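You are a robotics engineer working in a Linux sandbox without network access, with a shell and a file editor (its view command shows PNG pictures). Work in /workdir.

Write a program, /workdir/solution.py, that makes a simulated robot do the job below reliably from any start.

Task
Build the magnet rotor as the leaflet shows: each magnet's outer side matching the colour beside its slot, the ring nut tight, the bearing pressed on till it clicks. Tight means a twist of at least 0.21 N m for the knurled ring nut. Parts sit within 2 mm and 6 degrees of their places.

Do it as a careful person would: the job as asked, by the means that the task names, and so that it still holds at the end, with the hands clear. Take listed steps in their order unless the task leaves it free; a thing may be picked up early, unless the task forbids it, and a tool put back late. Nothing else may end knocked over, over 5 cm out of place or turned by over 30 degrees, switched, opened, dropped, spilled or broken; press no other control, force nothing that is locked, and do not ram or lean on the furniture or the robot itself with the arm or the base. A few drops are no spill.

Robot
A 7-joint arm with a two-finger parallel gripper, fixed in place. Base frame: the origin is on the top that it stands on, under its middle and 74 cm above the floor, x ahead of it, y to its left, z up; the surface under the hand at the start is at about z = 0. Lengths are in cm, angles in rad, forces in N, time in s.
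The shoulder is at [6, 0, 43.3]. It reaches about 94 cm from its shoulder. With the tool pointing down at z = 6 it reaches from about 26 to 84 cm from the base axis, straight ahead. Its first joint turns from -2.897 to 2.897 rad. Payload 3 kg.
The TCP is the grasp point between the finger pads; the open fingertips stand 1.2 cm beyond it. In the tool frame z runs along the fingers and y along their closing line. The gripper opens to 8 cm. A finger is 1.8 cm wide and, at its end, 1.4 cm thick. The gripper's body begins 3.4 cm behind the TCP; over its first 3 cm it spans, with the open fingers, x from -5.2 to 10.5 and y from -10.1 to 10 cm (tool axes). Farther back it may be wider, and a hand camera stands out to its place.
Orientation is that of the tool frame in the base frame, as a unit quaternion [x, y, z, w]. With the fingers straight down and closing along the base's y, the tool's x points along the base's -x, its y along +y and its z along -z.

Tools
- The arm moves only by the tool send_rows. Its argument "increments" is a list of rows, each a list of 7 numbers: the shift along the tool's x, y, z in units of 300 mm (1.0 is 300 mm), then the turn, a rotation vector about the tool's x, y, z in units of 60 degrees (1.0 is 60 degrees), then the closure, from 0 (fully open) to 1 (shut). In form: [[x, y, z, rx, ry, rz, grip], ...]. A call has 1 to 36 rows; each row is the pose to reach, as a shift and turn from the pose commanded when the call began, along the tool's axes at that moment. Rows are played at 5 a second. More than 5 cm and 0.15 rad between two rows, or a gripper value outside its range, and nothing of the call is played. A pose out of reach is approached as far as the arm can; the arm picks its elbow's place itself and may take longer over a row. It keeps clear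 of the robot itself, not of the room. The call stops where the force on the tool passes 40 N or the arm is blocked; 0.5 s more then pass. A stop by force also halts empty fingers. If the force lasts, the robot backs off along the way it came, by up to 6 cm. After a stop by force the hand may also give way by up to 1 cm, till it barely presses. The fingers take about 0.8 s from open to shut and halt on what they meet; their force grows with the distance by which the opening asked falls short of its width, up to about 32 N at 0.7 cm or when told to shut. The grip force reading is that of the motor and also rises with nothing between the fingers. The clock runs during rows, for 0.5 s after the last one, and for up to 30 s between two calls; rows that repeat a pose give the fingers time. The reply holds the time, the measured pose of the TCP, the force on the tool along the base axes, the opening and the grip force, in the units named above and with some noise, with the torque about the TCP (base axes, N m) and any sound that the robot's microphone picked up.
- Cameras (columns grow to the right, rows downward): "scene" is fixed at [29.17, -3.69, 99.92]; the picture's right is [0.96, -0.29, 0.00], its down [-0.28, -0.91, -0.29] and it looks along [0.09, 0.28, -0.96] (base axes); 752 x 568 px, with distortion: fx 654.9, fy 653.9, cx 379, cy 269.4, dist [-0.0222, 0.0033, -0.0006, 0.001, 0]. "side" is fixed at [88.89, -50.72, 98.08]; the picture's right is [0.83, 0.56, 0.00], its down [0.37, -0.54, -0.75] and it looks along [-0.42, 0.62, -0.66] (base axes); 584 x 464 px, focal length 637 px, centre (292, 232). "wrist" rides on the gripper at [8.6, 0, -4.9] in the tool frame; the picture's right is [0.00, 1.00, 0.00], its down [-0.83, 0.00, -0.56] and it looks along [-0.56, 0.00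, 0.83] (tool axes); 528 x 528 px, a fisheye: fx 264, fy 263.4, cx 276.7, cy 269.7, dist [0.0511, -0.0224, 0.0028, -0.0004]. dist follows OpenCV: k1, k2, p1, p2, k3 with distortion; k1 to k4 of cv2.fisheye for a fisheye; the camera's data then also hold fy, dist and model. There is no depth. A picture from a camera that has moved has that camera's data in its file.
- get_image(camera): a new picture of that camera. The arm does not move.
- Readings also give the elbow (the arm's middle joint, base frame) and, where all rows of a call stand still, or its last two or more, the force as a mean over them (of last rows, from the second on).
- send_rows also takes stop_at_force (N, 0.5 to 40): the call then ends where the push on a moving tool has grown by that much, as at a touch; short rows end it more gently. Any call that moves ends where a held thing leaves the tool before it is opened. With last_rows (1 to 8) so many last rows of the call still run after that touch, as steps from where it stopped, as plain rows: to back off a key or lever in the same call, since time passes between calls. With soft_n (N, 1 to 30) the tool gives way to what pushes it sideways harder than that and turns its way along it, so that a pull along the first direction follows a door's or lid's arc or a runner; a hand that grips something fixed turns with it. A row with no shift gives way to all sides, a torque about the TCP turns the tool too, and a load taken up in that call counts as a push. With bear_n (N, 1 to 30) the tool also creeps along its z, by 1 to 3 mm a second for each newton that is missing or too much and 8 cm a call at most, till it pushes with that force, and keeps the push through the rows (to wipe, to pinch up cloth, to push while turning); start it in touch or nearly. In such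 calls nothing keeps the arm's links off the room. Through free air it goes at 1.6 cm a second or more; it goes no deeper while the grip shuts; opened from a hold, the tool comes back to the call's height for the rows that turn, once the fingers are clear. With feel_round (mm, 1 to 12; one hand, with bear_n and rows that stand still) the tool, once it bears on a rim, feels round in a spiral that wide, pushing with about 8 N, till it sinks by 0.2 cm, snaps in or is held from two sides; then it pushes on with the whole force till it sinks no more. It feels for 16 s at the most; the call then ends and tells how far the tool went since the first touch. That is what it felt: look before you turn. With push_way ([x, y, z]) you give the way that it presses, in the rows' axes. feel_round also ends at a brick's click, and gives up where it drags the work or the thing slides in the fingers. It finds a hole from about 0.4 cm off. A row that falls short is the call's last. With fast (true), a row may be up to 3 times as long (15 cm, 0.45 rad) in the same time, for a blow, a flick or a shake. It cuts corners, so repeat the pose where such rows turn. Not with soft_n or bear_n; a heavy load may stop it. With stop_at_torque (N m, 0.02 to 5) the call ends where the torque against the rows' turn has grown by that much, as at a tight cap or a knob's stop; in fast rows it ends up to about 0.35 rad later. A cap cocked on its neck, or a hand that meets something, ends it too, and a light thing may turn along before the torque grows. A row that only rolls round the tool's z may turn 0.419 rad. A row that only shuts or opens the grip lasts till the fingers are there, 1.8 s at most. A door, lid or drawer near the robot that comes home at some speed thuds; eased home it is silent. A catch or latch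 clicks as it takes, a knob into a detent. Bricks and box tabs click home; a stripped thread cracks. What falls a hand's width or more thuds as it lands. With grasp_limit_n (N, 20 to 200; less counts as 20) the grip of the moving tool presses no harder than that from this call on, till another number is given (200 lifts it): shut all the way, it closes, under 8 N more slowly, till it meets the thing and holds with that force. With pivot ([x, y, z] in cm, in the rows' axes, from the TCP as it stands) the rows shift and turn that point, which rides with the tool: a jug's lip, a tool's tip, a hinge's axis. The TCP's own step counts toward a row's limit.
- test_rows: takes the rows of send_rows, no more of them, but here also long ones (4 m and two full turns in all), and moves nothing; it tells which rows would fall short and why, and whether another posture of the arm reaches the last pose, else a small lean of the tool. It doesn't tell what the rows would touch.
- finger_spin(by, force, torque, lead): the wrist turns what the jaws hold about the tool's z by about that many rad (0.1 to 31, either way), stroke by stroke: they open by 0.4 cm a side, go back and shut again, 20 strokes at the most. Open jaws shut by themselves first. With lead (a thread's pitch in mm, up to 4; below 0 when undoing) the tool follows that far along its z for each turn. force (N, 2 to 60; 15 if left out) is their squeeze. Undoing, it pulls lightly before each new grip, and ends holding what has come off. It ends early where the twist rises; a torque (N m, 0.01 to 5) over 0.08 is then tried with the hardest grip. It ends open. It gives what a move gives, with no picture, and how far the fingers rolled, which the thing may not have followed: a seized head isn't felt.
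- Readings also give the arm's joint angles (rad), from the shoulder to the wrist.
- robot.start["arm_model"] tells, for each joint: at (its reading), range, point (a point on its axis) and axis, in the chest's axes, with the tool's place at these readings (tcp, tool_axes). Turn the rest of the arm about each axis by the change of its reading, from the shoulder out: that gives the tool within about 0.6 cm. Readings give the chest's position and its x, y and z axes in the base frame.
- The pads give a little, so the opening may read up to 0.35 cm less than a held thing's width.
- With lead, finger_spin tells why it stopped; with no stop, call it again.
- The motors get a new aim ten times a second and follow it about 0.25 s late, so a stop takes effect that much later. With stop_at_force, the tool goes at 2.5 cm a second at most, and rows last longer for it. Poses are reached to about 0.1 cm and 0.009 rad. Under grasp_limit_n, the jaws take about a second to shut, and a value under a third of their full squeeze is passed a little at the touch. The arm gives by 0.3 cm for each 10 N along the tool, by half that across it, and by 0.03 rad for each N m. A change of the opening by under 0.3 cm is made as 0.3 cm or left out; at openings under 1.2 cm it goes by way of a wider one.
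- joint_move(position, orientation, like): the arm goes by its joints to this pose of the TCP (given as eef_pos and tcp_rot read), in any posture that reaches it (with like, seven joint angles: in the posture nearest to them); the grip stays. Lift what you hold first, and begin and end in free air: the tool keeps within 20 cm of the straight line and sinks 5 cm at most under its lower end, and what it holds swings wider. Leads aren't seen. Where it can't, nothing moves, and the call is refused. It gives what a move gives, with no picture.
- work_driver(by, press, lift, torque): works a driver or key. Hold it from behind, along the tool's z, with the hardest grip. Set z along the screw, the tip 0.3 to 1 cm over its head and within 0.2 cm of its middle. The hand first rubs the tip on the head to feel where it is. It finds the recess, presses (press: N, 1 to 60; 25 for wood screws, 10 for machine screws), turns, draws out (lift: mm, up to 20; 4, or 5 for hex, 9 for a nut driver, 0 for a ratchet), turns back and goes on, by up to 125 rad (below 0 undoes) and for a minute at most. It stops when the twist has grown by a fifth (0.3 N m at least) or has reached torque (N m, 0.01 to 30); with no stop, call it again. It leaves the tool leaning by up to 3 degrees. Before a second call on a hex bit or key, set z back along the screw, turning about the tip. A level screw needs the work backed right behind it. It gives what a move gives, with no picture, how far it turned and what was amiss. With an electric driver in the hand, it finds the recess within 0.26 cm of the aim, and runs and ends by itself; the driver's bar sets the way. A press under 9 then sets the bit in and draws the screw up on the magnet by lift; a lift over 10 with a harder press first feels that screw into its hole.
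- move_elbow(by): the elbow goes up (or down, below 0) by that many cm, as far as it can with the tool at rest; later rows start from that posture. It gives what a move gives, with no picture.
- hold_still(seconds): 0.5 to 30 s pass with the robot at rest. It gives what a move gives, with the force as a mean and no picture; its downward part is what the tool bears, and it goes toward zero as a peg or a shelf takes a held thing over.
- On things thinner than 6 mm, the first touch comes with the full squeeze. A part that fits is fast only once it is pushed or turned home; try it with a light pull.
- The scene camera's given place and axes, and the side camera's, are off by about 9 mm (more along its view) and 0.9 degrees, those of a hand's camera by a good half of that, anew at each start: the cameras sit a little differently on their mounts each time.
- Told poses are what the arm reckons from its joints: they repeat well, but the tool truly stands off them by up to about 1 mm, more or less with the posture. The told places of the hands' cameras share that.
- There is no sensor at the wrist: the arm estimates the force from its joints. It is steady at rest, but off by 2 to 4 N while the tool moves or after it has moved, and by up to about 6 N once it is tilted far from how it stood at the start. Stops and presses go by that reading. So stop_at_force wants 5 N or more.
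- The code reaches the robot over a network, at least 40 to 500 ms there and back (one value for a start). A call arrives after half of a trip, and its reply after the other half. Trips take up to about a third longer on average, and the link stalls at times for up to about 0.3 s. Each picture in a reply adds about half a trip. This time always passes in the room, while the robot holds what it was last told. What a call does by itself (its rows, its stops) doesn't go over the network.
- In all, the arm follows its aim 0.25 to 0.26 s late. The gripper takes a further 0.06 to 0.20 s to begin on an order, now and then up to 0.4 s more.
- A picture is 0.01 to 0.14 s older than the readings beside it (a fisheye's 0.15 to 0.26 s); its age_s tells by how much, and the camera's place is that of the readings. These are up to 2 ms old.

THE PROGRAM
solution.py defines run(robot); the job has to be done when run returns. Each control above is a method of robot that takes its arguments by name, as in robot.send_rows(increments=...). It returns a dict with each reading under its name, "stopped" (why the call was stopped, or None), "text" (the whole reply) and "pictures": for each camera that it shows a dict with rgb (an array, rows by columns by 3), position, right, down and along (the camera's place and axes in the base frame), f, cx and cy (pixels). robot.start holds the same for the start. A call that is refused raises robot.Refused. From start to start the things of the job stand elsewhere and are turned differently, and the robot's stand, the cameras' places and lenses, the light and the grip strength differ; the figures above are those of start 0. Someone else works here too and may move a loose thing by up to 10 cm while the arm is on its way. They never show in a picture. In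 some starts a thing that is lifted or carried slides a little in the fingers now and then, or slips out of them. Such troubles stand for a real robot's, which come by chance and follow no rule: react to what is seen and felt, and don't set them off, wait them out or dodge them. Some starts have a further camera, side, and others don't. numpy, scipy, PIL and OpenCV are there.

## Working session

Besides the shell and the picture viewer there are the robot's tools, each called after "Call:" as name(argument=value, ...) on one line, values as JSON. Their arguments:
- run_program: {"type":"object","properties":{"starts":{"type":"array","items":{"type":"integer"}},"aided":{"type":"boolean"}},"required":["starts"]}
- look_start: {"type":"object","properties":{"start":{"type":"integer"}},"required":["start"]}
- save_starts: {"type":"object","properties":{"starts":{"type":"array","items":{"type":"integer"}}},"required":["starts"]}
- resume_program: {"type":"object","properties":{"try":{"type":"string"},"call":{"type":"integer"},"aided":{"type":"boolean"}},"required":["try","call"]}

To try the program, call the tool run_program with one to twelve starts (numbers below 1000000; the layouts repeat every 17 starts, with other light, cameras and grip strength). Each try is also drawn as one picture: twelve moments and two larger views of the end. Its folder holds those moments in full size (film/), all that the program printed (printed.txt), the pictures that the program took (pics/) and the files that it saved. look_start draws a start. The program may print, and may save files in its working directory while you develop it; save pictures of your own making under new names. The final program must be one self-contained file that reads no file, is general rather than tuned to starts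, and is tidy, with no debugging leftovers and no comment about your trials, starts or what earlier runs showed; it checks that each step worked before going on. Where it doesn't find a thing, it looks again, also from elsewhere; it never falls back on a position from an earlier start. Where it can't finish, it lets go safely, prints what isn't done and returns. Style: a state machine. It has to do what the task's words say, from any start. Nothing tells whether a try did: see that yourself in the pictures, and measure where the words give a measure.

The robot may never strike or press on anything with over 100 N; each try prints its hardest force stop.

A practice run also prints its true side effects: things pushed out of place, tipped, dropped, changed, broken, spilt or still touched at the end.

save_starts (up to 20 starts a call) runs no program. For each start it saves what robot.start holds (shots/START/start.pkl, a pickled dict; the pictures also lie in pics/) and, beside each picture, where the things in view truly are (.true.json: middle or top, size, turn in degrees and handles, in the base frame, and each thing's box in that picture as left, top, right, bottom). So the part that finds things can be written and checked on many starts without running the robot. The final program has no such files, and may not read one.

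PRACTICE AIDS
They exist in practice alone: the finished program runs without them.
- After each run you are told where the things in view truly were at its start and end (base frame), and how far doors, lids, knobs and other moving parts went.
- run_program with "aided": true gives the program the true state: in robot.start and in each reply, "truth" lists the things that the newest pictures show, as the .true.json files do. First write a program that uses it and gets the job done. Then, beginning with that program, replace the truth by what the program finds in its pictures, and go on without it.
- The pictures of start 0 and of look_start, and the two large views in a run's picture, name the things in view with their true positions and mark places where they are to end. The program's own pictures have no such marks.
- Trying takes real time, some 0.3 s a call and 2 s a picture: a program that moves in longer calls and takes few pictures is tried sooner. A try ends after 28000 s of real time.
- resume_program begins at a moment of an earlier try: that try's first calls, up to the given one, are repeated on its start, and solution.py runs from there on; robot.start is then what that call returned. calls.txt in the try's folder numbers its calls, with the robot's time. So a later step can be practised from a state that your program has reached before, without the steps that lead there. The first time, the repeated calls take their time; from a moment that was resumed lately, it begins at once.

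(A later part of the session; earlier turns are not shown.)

```bash
cd /workdir && cat src/h_job.py
```

```text
# ---------------------------------------------------------------- the job

class Job:
    """The state machine: each state does one step, checks it, and gives the state to go on with."""

    PATIENCE = 14  # how many setbacks one part may give
    TWISTS = (0.3, 0.3, 0.3, 0.26, 0.26, 0.23, 0.215)  # N m, asked in turn, as the pads may slip first; tight is 0.21

    def __init__(self, robot):
        self.arm, self.bench = Arm(robot), Bench()
        self.planner = Planner(self.arm, self.bench)
        self.scout = Scout(robot, self.arm, self.bench, self.planner)
        self.surveyed = self.missing = self.threaded = False
        self.done = 0  # how many parts are checked to be home
        self.setbacks = self.tries = 0  # with this part, and to mount it in this grip
        self.tightenings = self.slips = 0  # how often the nut has come tight, and how often it has not
        self.doubts = set()
        self.plan = self.descent = None
        self.last_place, self.last_axis = None, UP  # of a part that is missing

    @property
    def kind(self):
        return ORDER[self.done]

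    def run(self):
        state = self.survey
        while state:
            try:
                state = state()
            except Trouble as trouble:
                print(f"{state.__name__}: {trouble}")
                state = self.retry()

    def retry(self):
        self.setbacks += 1
        self.planner.whim = 0.15 * min(self.setbacks - 1, 4)
        return self.recover if self.setbacks <= self.PATIENCE else self.give_up

    def lose(self, part):
        self.bench.replace(part)
        self.missing, self.last_place, self.last_axis = True, part.centre * [1, 1, 0], part.axis

    def survey(self):
        self.scout.survey()
        self.surveyed, self.last_place = True, self.bench.fixed[FIXTURE].pose.p
        return self.choose

    def choose(self):
        """Picks the next part and the way to take it; one that can't be mounted as it lies is set down anew first."""
        parts = sorted((part for part in self.bench.loose if part.kind is self.kind), key=lambda part: part.stands)
        if self.missing or not parts:
            return self.search
        standing = [part for part in parts if part.stands]
        self.plan = self.planner.pick(standing, self.bench.seats(self.kind)) or self.planner.rescue(parts[0])
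        if not self.plan:
            self.lose(parts[0])
            raise Trouble(f"the hand can't get at the {self.kind.name}")
        return self.approach

    def search(self):
        """Looks for the part. The nut's faces look alike, so it is taken to lie the way up that it did last."""
        self.missing = False
        part = self.scout.search(self.kind, self.last_place)
        if not part:
            self.setbacks += 3
            raise Trouble(f"the {self.kind.name} is not to be found")
        if part.kind is NUT and part.axis @ (self.last_axis + UP / 2) < 0:
            part = part.reversed()
        self.bench.loose.append(part)
        return self.choose

    def approach(self):
        """Comes down over the part, and makes sure on the way that it is still there."""
        arm, planned, route = self.arm, self.plan.part, self.plan.route
        arm.travel(route, self.bench.obstacles(), self.plan.gap)
        part, views = planned, []
        for pose in route.way[:2]:
            arm.reach(pose)
            view = self.scout.look()
            if not view.shows(part.centre[None], self.bench.things(part))[0]:
                continue
            views.append(view)
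            seen = self.scout.follow(part, views)
            if not seen or flat_distance(seen.centre, planned.centre) > 0.5:
                self.lose(seen or part)
                raise Trouble(f"the {part.kind.name} is not where it was")
            part = seen
        shift = part.pose * planned.pose.inverse()
        self.plan = self.plan._replace(part=part, route=route._replace(way=[shift * pose for pose in route.way]))
        return self.grasp

    def grasp(self):
        arm, plan, grip = self.arm, self.plan, self.plan.route.way[-1]
        arm.place_exactly(grip.raised(Planner.HOVER - 1.5), within=0.05)
        if arm.touch(grip, 8, 0.4) and arm.pose.p[2] > grip.p[2] + 0.25:
            self.lose(plan.part)
            raise Trouble(f"the fingers met something at the {self.kind.name}")
        arm.place_exactly(grip, within=0.05)
        arm.send([arm.aim] * 7, 0.0)
        if not arm.grips(plan.width):
            arm.set_gap(plan.gap)
            self.lose(plan.part)
            raise Trouble(f"the fingers did not close on the {self.kind.name}")
        self.bench.replace(plan.part)
        arm.take(plan.load.at(grip * plan.load.pose), plan.width)
        self.tries = 0
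        arm.move(arm.aim.raised(2.0), step=0.6)
        return self.set_down if plan.rest else self.carry

    def bring(self, route):
        """Carries the part to the second pose of a route; gives the view there, and whether the part has shown."""
        arm, scout = self.arm, self.scout
        arm.travel(route, self.bench.obstacles())
        seen = scout.follow_load(scout.look())
        arm.reach(route.way[1])
        view = scout.look()
        if not arm.grips(arm.width):
            raise Trouble(f"the {self.kind.name} has left the fingers")
        return view, seen if self.kind is MAGNET else scout.follow_load(view)  # the core's paint is like a magnet's

    def set_down(self):
        self.put_down(self.plan.rest)
        return self.retry()

    def put_down(self, rest):
        """Puts the held part on a free spot, tilted like rest, and draws the hand back."""
        arm, planner = self.arm, self.planner
        hanging = arm.load.at(tool_pose([0, 0, 0], 0) * arm.load.pose)
        route = (planner.put(arm.load, arm.width, rest, fall=0.2) or planner.put(arm.load, arm.width, *arm.held())
                 or planner.put(arm.load, arm.width, hanging, fall=3.0))
        if not route:
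            raise Trouble(f"there is no place to set the {self.kind.name} down")
        target = route.way[-1] * arm.load.pose
        self.bring(route)
        goal = target * arm.load.pose.inverse()
        goal = goal.raised(planner.lift(goal))
        while arm.room([goal], arm.width, self.bench.obstacles()) < 0 and goal.p[2] < route.way[-1].p[2] + 2:
            goal = goal.raised(0.1)
        arm.place_exactly(goal.raised(1.5), within=0.05)
        arm.touch(goal.raised(0.06), 8, 0.15)
        arm.set_gap(arm.width + 0.8)
        self.lose(*arm.held())
        arm.load = None
        arm.move(arm.aim.raised(Planner.HOVER), step=0.6)

    def carry(self):
        """Brings the part over its seat, and measures both in one picture."""
        arm, bench, kind = self.arm, self.bench, self.kind
        self.tries += 1
        route = self.planner.place(arm.load, bench.seats(kind))
        if not route:
            raise Trouble(f"the {kind.name} can't be brought to its seat")
        view, seen = self.bring(route)
        if not seen:
            raise Trouble(f"the {kind.name} is not in the fingers as it was taken")
        self.scout.follow_base(kind, [view])
        self.plan = self.plan._replace(part=bench.seated(*arm.held()))
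        self.descent = self.planner.descent(arm.load, self.plan.part.pose, bench.obstacles())
        return self.mount

    def mount(self):
        """Lowers the part onto the rotor, and lets go once it is guided."""
        arm, part, (hover, low, *_) = self.arm, self.plan.part, self.descent
        rim = hover.p[2] - 1.5
        if part.kind is SHAFT:
            self.key_in(low, rim)
        else:
            self.slide_on(low, rim)
        if arm.pose.p[2] > rim - 1.0 or not arm.grips(arm.width):
            raise Trouble(f"the {part.kind.name} does not go on")
        arm.load = None
        self.bench.rotor.append(part)
        arm.set_gap(part.kind.width + 0.8)
        return self.inspect

    def slide_on(self, low, rim):
        """Goes down; where the part meets the rim, it pushes on from where that has led it, or else hops aside."""
        arm, hop = self.arm, 0.11 if self.kind is MAGNET else 0.16
        for forward, aside in ((0, 0), (-1, 0), (1, 0), (0, 1), (0, -1), (-2, 0), (2, 0)):
            goal = low.moved(hop * (forward * heading(low.yaw) + aside * heading(low.yaw + TAU / 4)))
            arm.place_exactly(goal.at_height(rim + 0.5))
            if arm.touch(goal, 8) and arm.pose.p[2] > rim - 0.5:
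                arm.touch(Pose(arm.pose.at_height(goal.p[2]).p, goal.R), 8)
            if self.kind is not MAGNET and arm.pose.p[2] > rim - 0.5:
                arm.bear_down(10, feel_round=3)
            if arm.pose.p[2] < rim - 0.5:
                break
            arm.move(arm.aim.at_height(rim + 0.5), step=0.5)
        if low.p[2] + 0.5 < arm.pose.p[2] < rim - 0.5:
            arm.bear_down(6, feel_round=2)

    def key_in(self, low, rim):
        """Turns the shaft on the fixture, the way that the nut will, until its flats drop into the pocket."""
        arm, aside = self.arm, 0.08 * (self.tries > 1) * heading(2.4 * self.tries)
        low, axis = low.moved(aside), self.plan.part.pose.p + aside
        arm.place_exactly(low.at_height(rim + 0.5))
        arm.touch(low, 8)
        for angles in np.split(np.linspace(0, KEY_SEARCH, 109)[1:], 12):
            if arm.pose.p[2] < rim - 0.4:
                break
            arm.bear_down(6, [low.turned(angle * UP, axis).at_height(arm.aim.p[2]) for angle in angles])
        for force in (6, 6, 10):
            if arm.pose.p[2] > low.p[2] + 0.15:
                arm.bear_down(force)

    def inspect(self):
        """Looks whether the last part is on the rotor, and how far down."""
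        scout, kind = self.scout, self.kind
        views = self.views_of(self.bench.rotor[-1])
        scout.follow_base(kind, views)
        height = scout.height_on_rotor(self.bench.rotor[-1], views)
        if height is None:
            if kind is not MAGNET or scout.slot_is_empty(views):
                self.lose(self.bench.rotor[-1])
            raise Trouble(f"the {kind.name} does not show on the rotor")
        if kind is SHAFT and height > kind.seat + 0.8:
            self.bench.loose.append(Thing(SHAFT, self.bench.rotor.pop().pose.at_height(height)))
            raise Trouble("the shaft is not in its pocket")
        if kind is NUT and self.tightenings < (1 if height < kind.seat + 0.12 else 2):
            self.threaded |= height > kind.seat + 0.12
            return self.tighten if self.threaded else self.try_thread
        if kind is BEARING or height > kind.seat + (0.45 if kind is MAGNET else 0.25):
            return self.press
        return self.accept

    def views_of(self, part):
        """A slanted and a steep view of a mounted part."""
        arm = self.arm
        if flat_distance(arm.aim.p, part.pose.p) > 2.0 or arm.aim.p[2] > LOW - 1:
            self.go_over(part, LOW - 3, part.kind.width + 0.8)
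        arm.move(arm.aim.at_height(max(14.0, part.pose.p[2] + part.kind.height + 3.5)), step=1.5, rest=1)
        slanted, above = self.scout.look(), arm.aim.at_height(LOW + 0.5)
        arm.move(above)
        for back in (above.moved(-distance * heading(above.yaw)) for distance in (6.0, 3.0)):
            if (arm.kinematics.follow(along([above, back]), arm.joints) is not None
                    and arm.room([back], arm.gap, self.bench.obstacles()) > 1.5):
                arm.move(back, rest=1)
                break
        return [slanted, self.scout.look()]

    def go_over(self, part, height, gap):
        """Brings the upright tool over a mounted part, to just above this height; gives the pose at the height."""
        yaws = part.pose.yaw + (np.array([0, np.pi]) if part.kind is MAGNET else np.arange(12) * TAU / 12)
        place = part.pose.p if part.kind is MAGNET else self.bench.seats(NUT)[0].p
        route = self.planner.over(part, upright(place).at_height(height).p, gap, yaws)
        if not route:
            raise Trouble(f"the hand can't get at the {part.kind.name}")
        self.arm.travel(route, self.bench.obstacles(), gap)
        self.arm.move(route.way[1])
        return route.way[2].at_height(height)

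    def spin(self, twists):
        """Turns the nut, asking for each of these twists in turn; tells whether the twist has risen to one."""
        arm = self.arm
        grip = self.go_over(self.bench.rotor[-1], NUT.rest + NUT.grip, NUT.width + 1.4)
        arm.place_exactly(grip.raised(2.0))
        if arm.touch(grip, 8) and arm.pose.p[2] > grip.p[2] + 0.25:
            raise Trouble("the fingers met something at the ring nut")
        for twist in twists:
            stopped = arm.call("finger_spin", by=25, force=15, torque=twist, lead=1.0) or ""
            arm.gap_asked = max(arm.gap, NUT.width + 1.0)
            slipped_at = re.search(r"at about (\d+\.\d+) N m", stopped)
            if "rose to the torque" in stopped or (slipped_at and float(slipped_at[1]) > self.TWISTS[-1]):
                return True
            if arm.gap < NUT.width + 0.5:
                arm.set_gap(arm.gap_asked)
            arm.place_exactly(tool_pose(grip.raised(-0.3).p, arm.aim.yaw), within=0.05)
        return False

    def try_thread(self):
        """A nut that is down before it was turned, and then spins freely, is upside down and has to come off."""
        self.threaded = self.spin(self.TWISTS[-1:] * 3)
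        if not self.threaded:
            self.bench.loose.append(self.bench.rotor.pop().reversed())
            raise Trouble("the ring nut's thread does not take")
        return self.tighten

    def tighten(self):
        """Screws the nut down until the twist has risen."""
        if not self.spin(self.TWISTS):
            self.slips += 1
            if self.slips < 2:
                raise Trouble("the ring nut did not come tight")
            self.doubts.add("the pads slip on the ring nut before it is felt to be tight")
        self.tightenings += 1
        return self.inspect

    def press(self):
        """Pushes the part home with the fingertips; the bearing till it clicks."""
        arm, part, kind = self.arm, self.bench.rotor[-1], self.kind
        home = kind.seat + kind.height + FINGERTIP
        gap = {MAGNET: 0.0, BEARING: 1.45}.get(kind, 2.2)
        goal = self.go_over(part, max(home, SHAFT.seat + SHAFT.height + FINGERTIP - 1.0), gap)
        arm.place_exactly(arm.aim)
        arm.touch(goal.at_height(home - 0.3), 8)
        for force in (12, 18, 24, 30, 30) if kind is BEARING else (10,):
            arm.bear_down(force, [goal.at_height(arm.aim.p[2])] * 8)
            if self.clicked:
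                break
        reached = arm.pose.p[2]
        arm.move(arm.aim.raised(1.5), step=0.5)
        if reached > home + 0.2 or (kind is BEARING and not self.clicked):
            raise Trouble(f"the {kind.name} does not go home")
        return self.accept

    @property
    def clicked(self):
        return any(word in sound for sound in self.arm.sounds for word in ("snap", "click"))

    def accept(self):
        bench = self.bench
        if self.kind is CORE:  # the slots that point along the arm's reach leave it the least choice: they go first
            core = bench.rotor[-1].pose
            outward = bearing_of(core.p - self.arm.kinematics.shoulder)
            bench.slots = sorted(range(6), key=lambda slot: -abs(np.cos(core.yaw + slot * TAU / 6 - outward)))
        elif self.kind is MAGNET:
            bench.slots.pop(0)
        self.done += 1
        self.setbacks = self.planner.whim = 0
        self.arm.sounds.clear()
        return self.choose if self.done < len(ORDER) else self.finish

    def back_off(self):
        """Draws the hand back; a part that has left it is looked for on the rotor, if it was over its seat."""
        arm = self.arm
        arm.aim = arm.pose
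        if arm.load and not arm.grips(arm.width):
            (part,), arm.load = arm.held(), None
            if flat_distance(part.pose.p, self.bench.seated(part).pose.p) < 1.0:
                self.bench.rotor.append(self.bench.seated(part))
            else:
                self.lose(part)
        arm.leave()

    def recover(self):
        """Takes the job up where the hand and the bench now stand."""
        self.back_off()
        if not self.surveyed:
            return self.survey
        if self.done == len(ORDER):
            return self.finish
        if not self.arm.load:
            return self.inspect if len(self.bench.rotor) > self.done else self.choose
        if self.tries >= 3 and self.kind is not SHAFT:
            self.plan = self.plan._replace(rest=Thing(self.kind, upright([0, 0, 0])))
        return self.set_down if self.plan.rest else self.carry

    def finish(self):
        self.arm.leave()
        self.arm.move(self.arm.aim.at_height(max(self.arm.aim.p[2], LOW + 6)))
        print("Not sure to be done: " + "; ".join(self.doubts) if self.doubts else "The rotor is built.")

    def give_up(self):
        print("Not done:", ", ".join(kind.name for kind in ORDER[self.done:]))
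        try:
            self.back_off()
            if self.arm.load:
                self.put_down(*self.arm.held())
                self.arm.leave()
        except Trouble as trouble:
            print(f"The hand could not be cleared: {trouble}")


def run(robot):
    Job(robot).run()
```

```bash
cd /workdir && cat src/a_head.py src/b_shapes.py src/b_things.py
```

```text
"""Builds the magnet rotor: shaft, core, six magnets, balancing plate, ring nut, bearing.

Lengths are in cm, angles in rad, forces in N; places are in the base frame unless said otherwise.
"""
import re
import time
from collections import namedtuple
from functools import cached_property
from itertools import chain, islice, product

import cv2
import numpy as np
from scipy import ndimage
from scipy.optimize import least_squares
from scipy.spatial.transform import Rotation

TAU = 2 * np.pi
UP = np.array([0.0, 0.0, 1.0])


class Trouble(Exception):
    """A step did not work out; the state machine decides how to go on."""


# ---------------------------------------------------------------- geometry

def turn(vector):
    return Rotation.from_rotvec(vector).as_matrix()


def wrap(angle, period=TAU):
    return (angle + period / 2) % period - period / 2


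def heading(angle):
    """Level unit vector(s) at this angle."""
    return np.stack([np.cos(angle), np.sin(angle), np.zeros_like(angle)], axis=-1)


def bearing_of(vector):
    return np.arctan2(vector[1], vector[0])


def turn_between(a, b):
    """The shortest turn, as a vector, that takes one unit vector to another."""
    axis = np.cross(a, b)
    return axis * np.arctan2(np.linalg.norm(axis), a @ b) / (np.linalg.norm(axis) + 1e-12)


def flat_distance(a, b):
    return float(np.hypot(a[0] - b[0], a[1] - b[1]))


class Pose(namedtuple("Pose", "p R")):
    """A place and an orientation; a * b is b, given in a's frame, seen from outside."""

    def __mul__(self, other):
        return Pose(self.p + self.R @ other.p, self.R @ other.R)

    def inverse(self):
        return Pose(-self.R.T @ self.p, self.R.T)

    def apply(self, points):
        return np.asarray(points, float) @ self.R.T + self.p

    def moved(self, shift):
        return Pose(self.p + shift, self.R)

    def raised(self, height):
        return self.moved(height * UP)

    def at_height(self, z):
        return self.raised(z - self.p[2])

    def turned(self, vector, about=None):
        about = self.p if about is None else about
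        return Pose(about + turn(vector) @ (self.p - about), turn(vector) @ self.R)

    def angle_to(self, other):
        return Rotation.from_matrix(other.R @ self.R.T).as_rotvec()

    def toward(self, other, share):
        return Pose(self.p + share * (other.p - self.p), turn(share * self.angle_to(other)) @ self.R)

    @property
    def yaw(self):
        return bearing_of(self.R[:, 0])


def upright(place, yaw=0.0):
    return Pose(np.array(place, float), turn(yaw * UP))


def tool_pose(place, yaw, lean=0.0):
    """Fingers down, the camera's side toward yaw; a lean above 0 tips the wrist to that side."""
    return Pose(np.array(place, float), turn(yaw * UP) @ turn([0, lean, 0]) @ np.diag([1.0, -1.0, -1.0]))


def along(poses, step=2.0):
    """Poses at short steps on straight lines through these."""
    way = [poses[0]]
    for a, b in zip(poses, poses[1:]):
        count = int(max(np.linalg.norm(b.p - a.p), 12 * np.linalg.norm(a.angle_to(b))) / step) + 1
        way += [a.toward(b, k / count) for k in range(1, count + 1)]
    return way


# ---------------------------------------------------------------- shapes

class Solid(namedtuple("Solid", "middle half round")):
    """A box along its frame's axes, or the upright cylinder that fills such a box."""

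    def blocks(self, eye, points):
        """Tells for each point whether the solid lies between it and the eye."""
        start, half = points - self.middle, self.half - 0.02
        ray = eye - points + 1e-9
        ends = np.stack([(-half - start) / ray, (half - start) / ray])
        enter, leave = ends.min(axis=0).max(axis=-1).clip(min=0), ends.max(axis=0).min(axis=-1).clip(max=1)
        if not self.round:
            return enter < leave
        start, ray = start[..., :2], ray[..., :2]
        nearest = np.clip(-(start * ray).sum(axis=-1) / (ray * ray).sum(axis=-1), enter, leave)
        return (enter < leave) & (np.linalg.norm(start + nearest[..., None] * ray, axis=-1) < half[0])

    def distance(self, points):
        """How far outside each point lies; below 0 inside."""
        offset = np.abs(points - self.middle)
        if self.round:
            offset[:, 0], offset[:, 1] = np.hypot(offset[:, 0], offset[:, 1]), 0
        outside = offset - self.half
        return np.linalg.norm(np.maximum(outside, 0), axis=1) + np.minimum(outside.max(axis=1), 0)

    def rim(self, z, inset=0.0, step=0.12):
        """The outline at a height, as rows of a point and a direction."""
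        half_x, half_y = self.half[:2] - inset
        outline = circle(half_x, z, step) if self.round else rectangle(half_x, half_y, z, step)
        return shifted(outline, upright([*self.middle[:2], 0]))

    def edges(self, eye):
        """The lines that bound the solid as seen from the eye."""
        bottom, top = self.middle[2] - self.half[2], self.middle[2] + self.half[2]
        if self.round:
            grazing = np.arccos(min(1.0, self.half[0] / flat_distance(eye, self.middle)))
            corners = self.half[0] * heading(bearing_of(eye - self.middle) + np.array([-grazing, grazing]))
        else:
            corners = self.half * [[1, 1, 0], [1, -1, 0], [-1, 1, 0], [-1, -1, 0]]
        sides = [line(self.middle + corner - self.half[2] * UP, self.middle + corner + self.half[2] * UP)
                 for corner in corners]
        return np.vstack([self.rim(bottom), self.rim(top), *sides])

    def surface(self):
        """Points on the wall and the top."""
        bottom, top = self.middle[2] - self.half[2], self.middle[2] + self.half[2]
        step = np.clip(self.half[:2].min() / 2, 0.3, 0.7) + self.half[:2].min() / 20
        levels = [(z, 0.0) for z in np.arange(top, bottom, -max(step, 0.8))]
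        levels += [(top, inset) for inset in np.arange(step, self.half[:2].min(), step)]
        return np.vstack([self.rim(z, inset, step)[:, 0] for z, inset in levels])


def box(x_from, x_to, y_from, y_to, z_from, z_to, is_round=False):
    low, high = np.array([x_from, y_from, z_from], float), np.array([x_to, y_to, z_to], float)
    return Solid((low + high) / 2, np.abs(high - low) / 2, is_round)


def block(length, width, z_from, z_to):
    return box(-length / 2, length / 2, -width / 2, width / 2, z_from, z_to)


def cylinder(diameter, z_from, z_to):
    return block(diameter, diameter, z_from, z_to)._replace(round=True)


def line(start, end, step=0.12):
    start, way = np.array(start, float), np.subtract(end, start)
    count = int(np.linalg.norm(way) / step) + 1
    return np.array([[start + (k + 0.5) / count * way, way / np.linalg.norm(way)] for k in range(count)])


def circle(radius, z, step=0.12):
    angles = np.linspace(0, TAU, int(TAU * radius / step) + 3, endpoint=False)
    return np.stack([radius * heading(angles) + z * UP, heading(angles + TAU / 4)], axis=1)


def rectangle(half_x, half_y, z, step=0.12):
    corners = [[half_x, half_y, z], [-half_x, half_y, z], [-half_x, -half_y, z], [half_x, -half_y, z]]
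    return np.vstack([line(corners[k - 1], corners[k], step) for k in range(4)])


def shifted(edges, pose):
    return np.stack([pose.apply(edges[:, 0]), edges[:, 1] @ pose.R.T], axis=1)


def repeated(edges, place, count):
    """Copies of edges at a place, evenly round the axis."""
    return np.vstack([shifted(edges, upright([0, 0, 0], k * TAU / count) * upright(place)) for k in range(count)])


def ring(inner, outer, z):
    """Points on a level ring."""
    return np.vstack([circle(radius, z, 0.15)[:, 0] for radius in np.arange(inner, outer + 0.01, 0.15)])


def frame(half_x, half_y, width, z):
    """Points on a level frame round a rectangle."""
    return np.vstack([rectangle(half_x + out, half_y + out, z)[:, 0] for out in np.arange(0, width + 0.01, 0.15)])


def lattice(x, y, z):
    return np.stack(np.meshgrid(x, y, z), axis=-1).reshape(-1, 3)


# ---------------------------------------------------------------- the things of the job

class Colour(namedtuple("Colour", "ranges wanted")):
    """Ranges of tint against the bare table; a | b is either of two colours, ~a is anything but a."""

    def holds(self, tints):
        inside = [((tints > low) & (tints < high)).all(axis=-1) for low, high in self.ranges]
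        return np.any(inside, axis=0) == self.wanted

    def __or__(self, other):
        return Colour(self.ranges + other.ranges, True)

    def __invert__(self):
        return Colour(self.ranges, not self.wanted)


def tint(light=(-9, 9), warm=(-9, 9), green=(-9, 9), contrast=(-9, 9)):
    return Colour([np.transpose([light, warm, green, contrast])], True)


TABLE = tint((-0.5, 0.3), (-0.15, 0.07), (-0.09, 0.09))
STEEL = tint((-0.45, 0.8), (0.055, 0.22), (-0.08, 0.05))
BLACK = tint((-4, -0.52), (-0.35, 0.45), (-0.25, 0.2))
BRASS = tint((-0.7, 1.1), (0.55, 1.8), (0.08, 0.5))
ORANGE = tint((-1.1, 0.8), (0.36, 2.2), (-0.28, 0.06))
RED = tint((-1.3, 0.7), (0.35, 2.8), (-1.2, -0.17))
BLUE = tint((-1.3, 0.7), (-2.2, -0.33), (-0.45, 0.12))
BEIGE = tint((0.15, 1.0), (0.19, 0.45), (-0.08, 0.07))
PAPER = tint((0.55, 2.5), (-0.1, 0.33), (-0.12, 0.1))
GLINT = tint(warm=(-0.25, 0.4), green=(-0.15, 0.15), contrast=(0.16, 9))  # turned metal, which may mirror the table


class Kind:
    """A thing's shape, standing on its frame's origin, with the lines and the coloured patches that show on it.

    It may also be known by other patches. It looks the same again after a turn by period; 0 is for round things.
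    """

    def __init__(self, name, solids, marks=(), patches=(), period=0.0, other_patches=()):
        self.name, self.solids, self.marks, self.period = name, solids, list(marks), period
        self.looks = [look for look in (patches, other_patches) if look]
        self.height = max(solid.middle[2] + solid.half[2] for solid in solids)

    @cached_property
    def surface(self):
        return np.vstack([solid.surface() for solid in self.solids])

    @cached_property
    def rims(self):
        return np.vstack([solid.rim(solid.middle[2] + side * solid.half[2], step=0.3)[:, 0]
                          for solid in self.solids for side in (-1, 1)])


Fallen = namedtuple("Fallen", "colour body width tilts")


class Part(Kind):
    """A part of the rotor: where it is gripped, how wide it is there, and the heights of its foot when it
    first meets the rotor, when it has slid on, and when it is home.

    fallen is for when it lies anyhow: its colour from all sides, points in it that the pads should cover, how wide it
    is there, and the tilts, best first, at which it is let go to stand it up. A reversible part fits either way up.
    """

    def __init__(self, name, grip, width, heights, fallen, reversible=True, **looks):
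        super().__init__(name, **looks)
        self.grip, self.width, self.fallen, self.reversible = grip, width, fallen, reversible
        self.entry, self.rest, self.seat = heights


class Thing(namedtuple("Thing", "kind pose")):
    def at(self, pose):
        return Thing(self.kind, pose)

    @property
    def centre(self):
        return self.pose.apply(self.kind.height / 2 * UP)

    @property
    def axis(self):
        return self.pose.R[:, 2]

    @property
    def lowest(self):
        return self.pose.apply(self.kind.rims)[:, 2].min()

    @property
    def stands(self):
        return self.pose.R[2, 2] > 0.999

    def turned(self, vector):
        return self.at(self.pose.turned(vector, self.centre))

    def reversed(self):
        return self.turned(np.pi * self.pose.R[:, 0])

    def edges(self, eye):
        """The lines that face the eye, in the thing's own frame."""
        eye = self.pose.inverse().apply(eye)
        return np.vstack([solid.edges(eye) for solid in self.kind.solids] + self.kind.marks)

    def blocks(self, eye, points):
        own = self.pose.inverse()
        eye, points = own.apply(eye), own.apply(points)
        return np.any([solid.blocks(eye, points) for solid in self.kind.solids], axis=0)

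    def clearance(self, points):
        """The least distance from the thing to these points."""
        near = self.pose.inverse().apply(points[np.abs(points - self.pose.p).max(axis=1) < 28])
        return min(solid.distance(near).min(initial=10.0) for solid in self.kind.solids)


class Backdrop(Thing):
    """A thing that could be taken for whatever stands in front of it, and so hides that too."""

    def blocks(self, eye, points):
        return super().blocks(eye, eye + (points - eye) * eye[2] / np.maximum(eye[2] - points[..., 2:], 1.0))


def surface_of(things):
    return np.vstack([thing.pose.apply(thing.kind.surface) for thing in things])


def spine(z_from, z_to, half_x=0.0, half_y=0.0):
    """Points on a part's axis between two heights, and so far to the sides of it."""
    return lattice(np.unique([-half_x, 0, half_x]), np.unique([-half_y, 0, half_y]), np.linspace(z_from, z_to, 19))


def core_paint(side):
    """Points on the three red paint marks of the core, or for side -1 on the blue ones."""
    return repeated(line([0, -0.5, 3], [0, 0.5, 3]), [side * 2.66, 0, 0], 3)[:, 0]


def magnet_paint(side):
    """Points on the red half of a magnet, or for side -1 on the blue half."""
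    across = np.linspace(-0.6, 0.6, 7)
    return np.vstack([lattice(side * np.array([0.08, 0.12, 0.16]), across, 2.92),
                      lattice(side * 0.25, across, np.linspace(0.3, 2.7, 6))])


def leaflet_row(height, *stretches):
    return LEAFLET_LEAN.apply(np.vstack([line([a, height, 0], [b, height, 0], 0.3)[:, 0] for a, b in stretches]))


SLOT_RADIUS = 2.05
RACK_POCKETS = [upright([3.2 * (k - 2.5), 0, 0.4]) for k in range(6)]
LEAFLET_LEAN = Pose(np.zeros(3), turn([1.103, 0, 0]))

SHAFT = Part(
    "shaft", grip=10.4, width=0.95, heights=(3.0, 1.2, 1.2), reversible=False,
    fallen=Fallen(~TABLE, spine(5.2, 6.8), 1.4, [0, 1.0]),
    solids=[cylinder(1.2, 0, 1.8), cylinder(2, 1.8, 3.4), cylinder(5.3, 3.4, 4), cylinder(1.4, 4, 7.6),
            cylinder(1.1, 7.6, 9.4), cylinder(0.95, 9.4, 10.86)],
    marks=[circle(0.56, 8.4), circle(0.35, 11)],
    patches=[(STEEL, ring(1.5, 2.2, 4)[::2]), (~STEEL, ring(2.9, 3.3, 4)), (~BLACK, ring(1.8, 2.4, 4))],
    other_patches=[(GLINT, ring(0.7, 0.7, 6.8)), (GLINT, ring(0.55, 0.7, 7.6)), (GLINT, ring(0.55, 0.55, 9.3)),
                   (GLINT, ring(0.3, 0.45, 10.86)), (~GLINT, ring(1.6, 2.2, 10)),
                   (~(BLACK | BLUE | BRASS | BEIGE), ring(1.5, 2.3, 4))])
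CORE = Part(
    "core", grip=3.0, width=5.8, heights=(12.2, 5.2, 5.2), reversible=False, period=TAU / 3,
    fallen=Fallen(~TABLE, spine(0.3, 2.7), 5.8, [0, 0.25, 0.45, 1.6, 1.75]),
    solids=[cylinder(5.8, 0, 3)],
    marks=[circle(0.78, 3), repeated(rectangle(0.29, 0.84, 3), [SLOT_RADIUS, 0, 0], 6),
           repeated(rectangle(0.23, 0.67, 3), [2.65, 0, 0], 6)],
    patches=[(RED, core_paint(1)), (BLUE, core_paint(-1)), (~BLUE, ring(1, 1.6, 3))])
MAGNET = Part(
    "magnet", grip=3.2, width=1.6, heights=(8.2, 5.2, 5.2), period=TAU,
    fallen=Fallen(RED | BLUE, spine(0.4, 2.5, 0.17, 0.5), 1.6, [0]),
    solids=[block(0.46, 1.58, 0.02, 2.9)],
    marks=[shifted(rectangle(1.46, 0.81, 0), Pose(1.46 * UP, turn([0, TAU / 4, 0])))],
    patches=[(RED, magnet_paint(1)), (BLUE, magnet_paint(-1))])
PLATE = Part(
    "plate", grip=1.35, width=5.7, heights=(12.2, 8.2, 8.2), fallen=Fallen(BRASS, spine(0, 0.8), 5.7, [0, 0.3, 0.6]),
    solids=[cylinder(5.66, 0, 0.8)], marks=[circle(0.78, 0.8)],
    patches=[(BRASS, ring(1.1, 2.6, 0.8)), (~BRASS, ring(3.2, 3.7, 0.8))])
NUT = Part(
    "ring nut", grip=1.45, width=2.8, heights=(12.2, 9.6, 9.0), reversible=False,
    fallen=Fallen(BLACK, spine(0, 1.2), 2.8, [0, 0.3, 0.6, 0.8, 1.57]),
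    solids=[cylinder(2.72, 0, 1.2)], marks=[circle(0.6, 0), circle(0.6, 1.2)],
    patches=[(BLACK, ring(0.15, 1.2, 1.2)), (~BLACK, ring(2, 2.3, 0.6))])
BEARING = Part(
    "bearing", grip=1.35, width=2.6, heights=(12.2, 10.7, 10.6), fallen=Fallen(~TABLE, spine(0, 0.8), 2.6, [0, 0.3]),
    solids=[cylinder(2.6, 0, 0.8)], marks=[circle(0.7, 0.8, 0.08), circle(1.06, 0.8, 0.08)],
    patches=[(ORANGE, ring(0.8, 0.95, 0.8)), (~ORANGE, ring(1.4, 1.85, 0.8)), (~RED, ring(1.4, 1.85, 0.8))])
ORDER = [SHAFT, CORE, *[MAGNET] * 6, PLATE, NUT, BEARING]

FIXTURE = Kind(
    "fixture", [block(7, 7, 0, 0.6), cylinder(4.8, 0.6, 3)], [repeated(circle(0.4, 0.65, 0.06), [2.7, 2.7, 0], 4)],
    [(BLUE, ring(0.9, 2.2, 3)), (BLACK, frame(2.7, 2.7, 0.6, 0.6)), (TABLE, frame(4.2, 4.2, 0.8, 0))], TAU / 4)
RACK = Kind("rack", [block(20.9, 3, 0, 1.4)], period=TAU / 2,
            patches=[(BEIGE, frame(9.9, 0.95, 0.3, 1.4)), (~BEIGE, frame(11, 2.1, 0.5, 1.4))])
STAND = Kind("stand", [block(6.4, 4, 0, 0.6), cylinder(2.8, 0.6, 2.6)], period=TAU / 2,
             patches=[(BEIGE, frame(2.2, 1.2, 0.6, 0.6)), (~BEIGE, frame(3.7, 2.5, 0.5, 0.6))])
LEAFLET = Kind("leaflet", [box(-21, 21, 0, 29.7, -0.2, 0)])
LEAFLET_FOOT = Kind(
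    "leaflet", [box(-21, 21, 0, 0.1, 0, 0.1)], period=TAU,
    patches=[(TABLE, lattice(np.arange(-21, 21, 0.3), [-1.0, -1.7], 0)),
             (~PAPER, leaflet_row(1.5, (-23.5, -21.5), (21.5, 23.5))),
             *((PAPER, leaflet_row(height, (-20.5, 20.5))) for height in (0.9, 3, 9, 16))])
WALL = Kind("wall", [box(-75, 75, -3, 55, -0.2, 0)])
PLATFORM = Thing(Kind("platform", [box(-19, 14.8, -12.6, 21.6, 6.6, 10.25)]), upright([0, 0, 0]))

FINGERTIP = 1.2
PALM = box(-2.2, 2.2, -10.2, 10.2, -11.5, -3.4)
WRIST = [box(-5.3, -2.2, -1.9, 1.9, -8.5, -4.4), box(7, 11.2, -1.7, 1.7, -8.8, -4.7), cylinder(10.5, -27, -10),
         box(2.2, 7.5, -0.7, 0.7, -10.4, -6.8), box(-2.5, 5, -10, 10, -15.5, -11)]
PADS = box(-0.9, 0.9, -9, 9, -0.9, FINGERTIP)
HAND_CORNERS = [[11.2, 0, -4.7], [-5.3, 0, -4.4]]  # what comes lowest when the tool leans


def tip_drop(lean):
    """How far the fingertips reach below the TCP at this lean."""
    return FINGERTIP * np.cos(lean) + 0.9 * abs(np.sin(lean))


def hand(pose, gap, rest=WRIST):
    """The gripper at this opening, with the rest of the hand."""
    fingers = [box(-0.95, 0.95, side * gap / 2, side * (gap / 2 + thickness), z_from, z_to) for side in (-1, 1)
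               for thickness, z_from, z_to in ((1.45, -0.6, FINGERTIP), (2.0, -1.6, -0.6), (2.7, -3.4, -1.6))]
    return Thing(Kind("hand", [PALM, *fingers, *rest]), pose)
```

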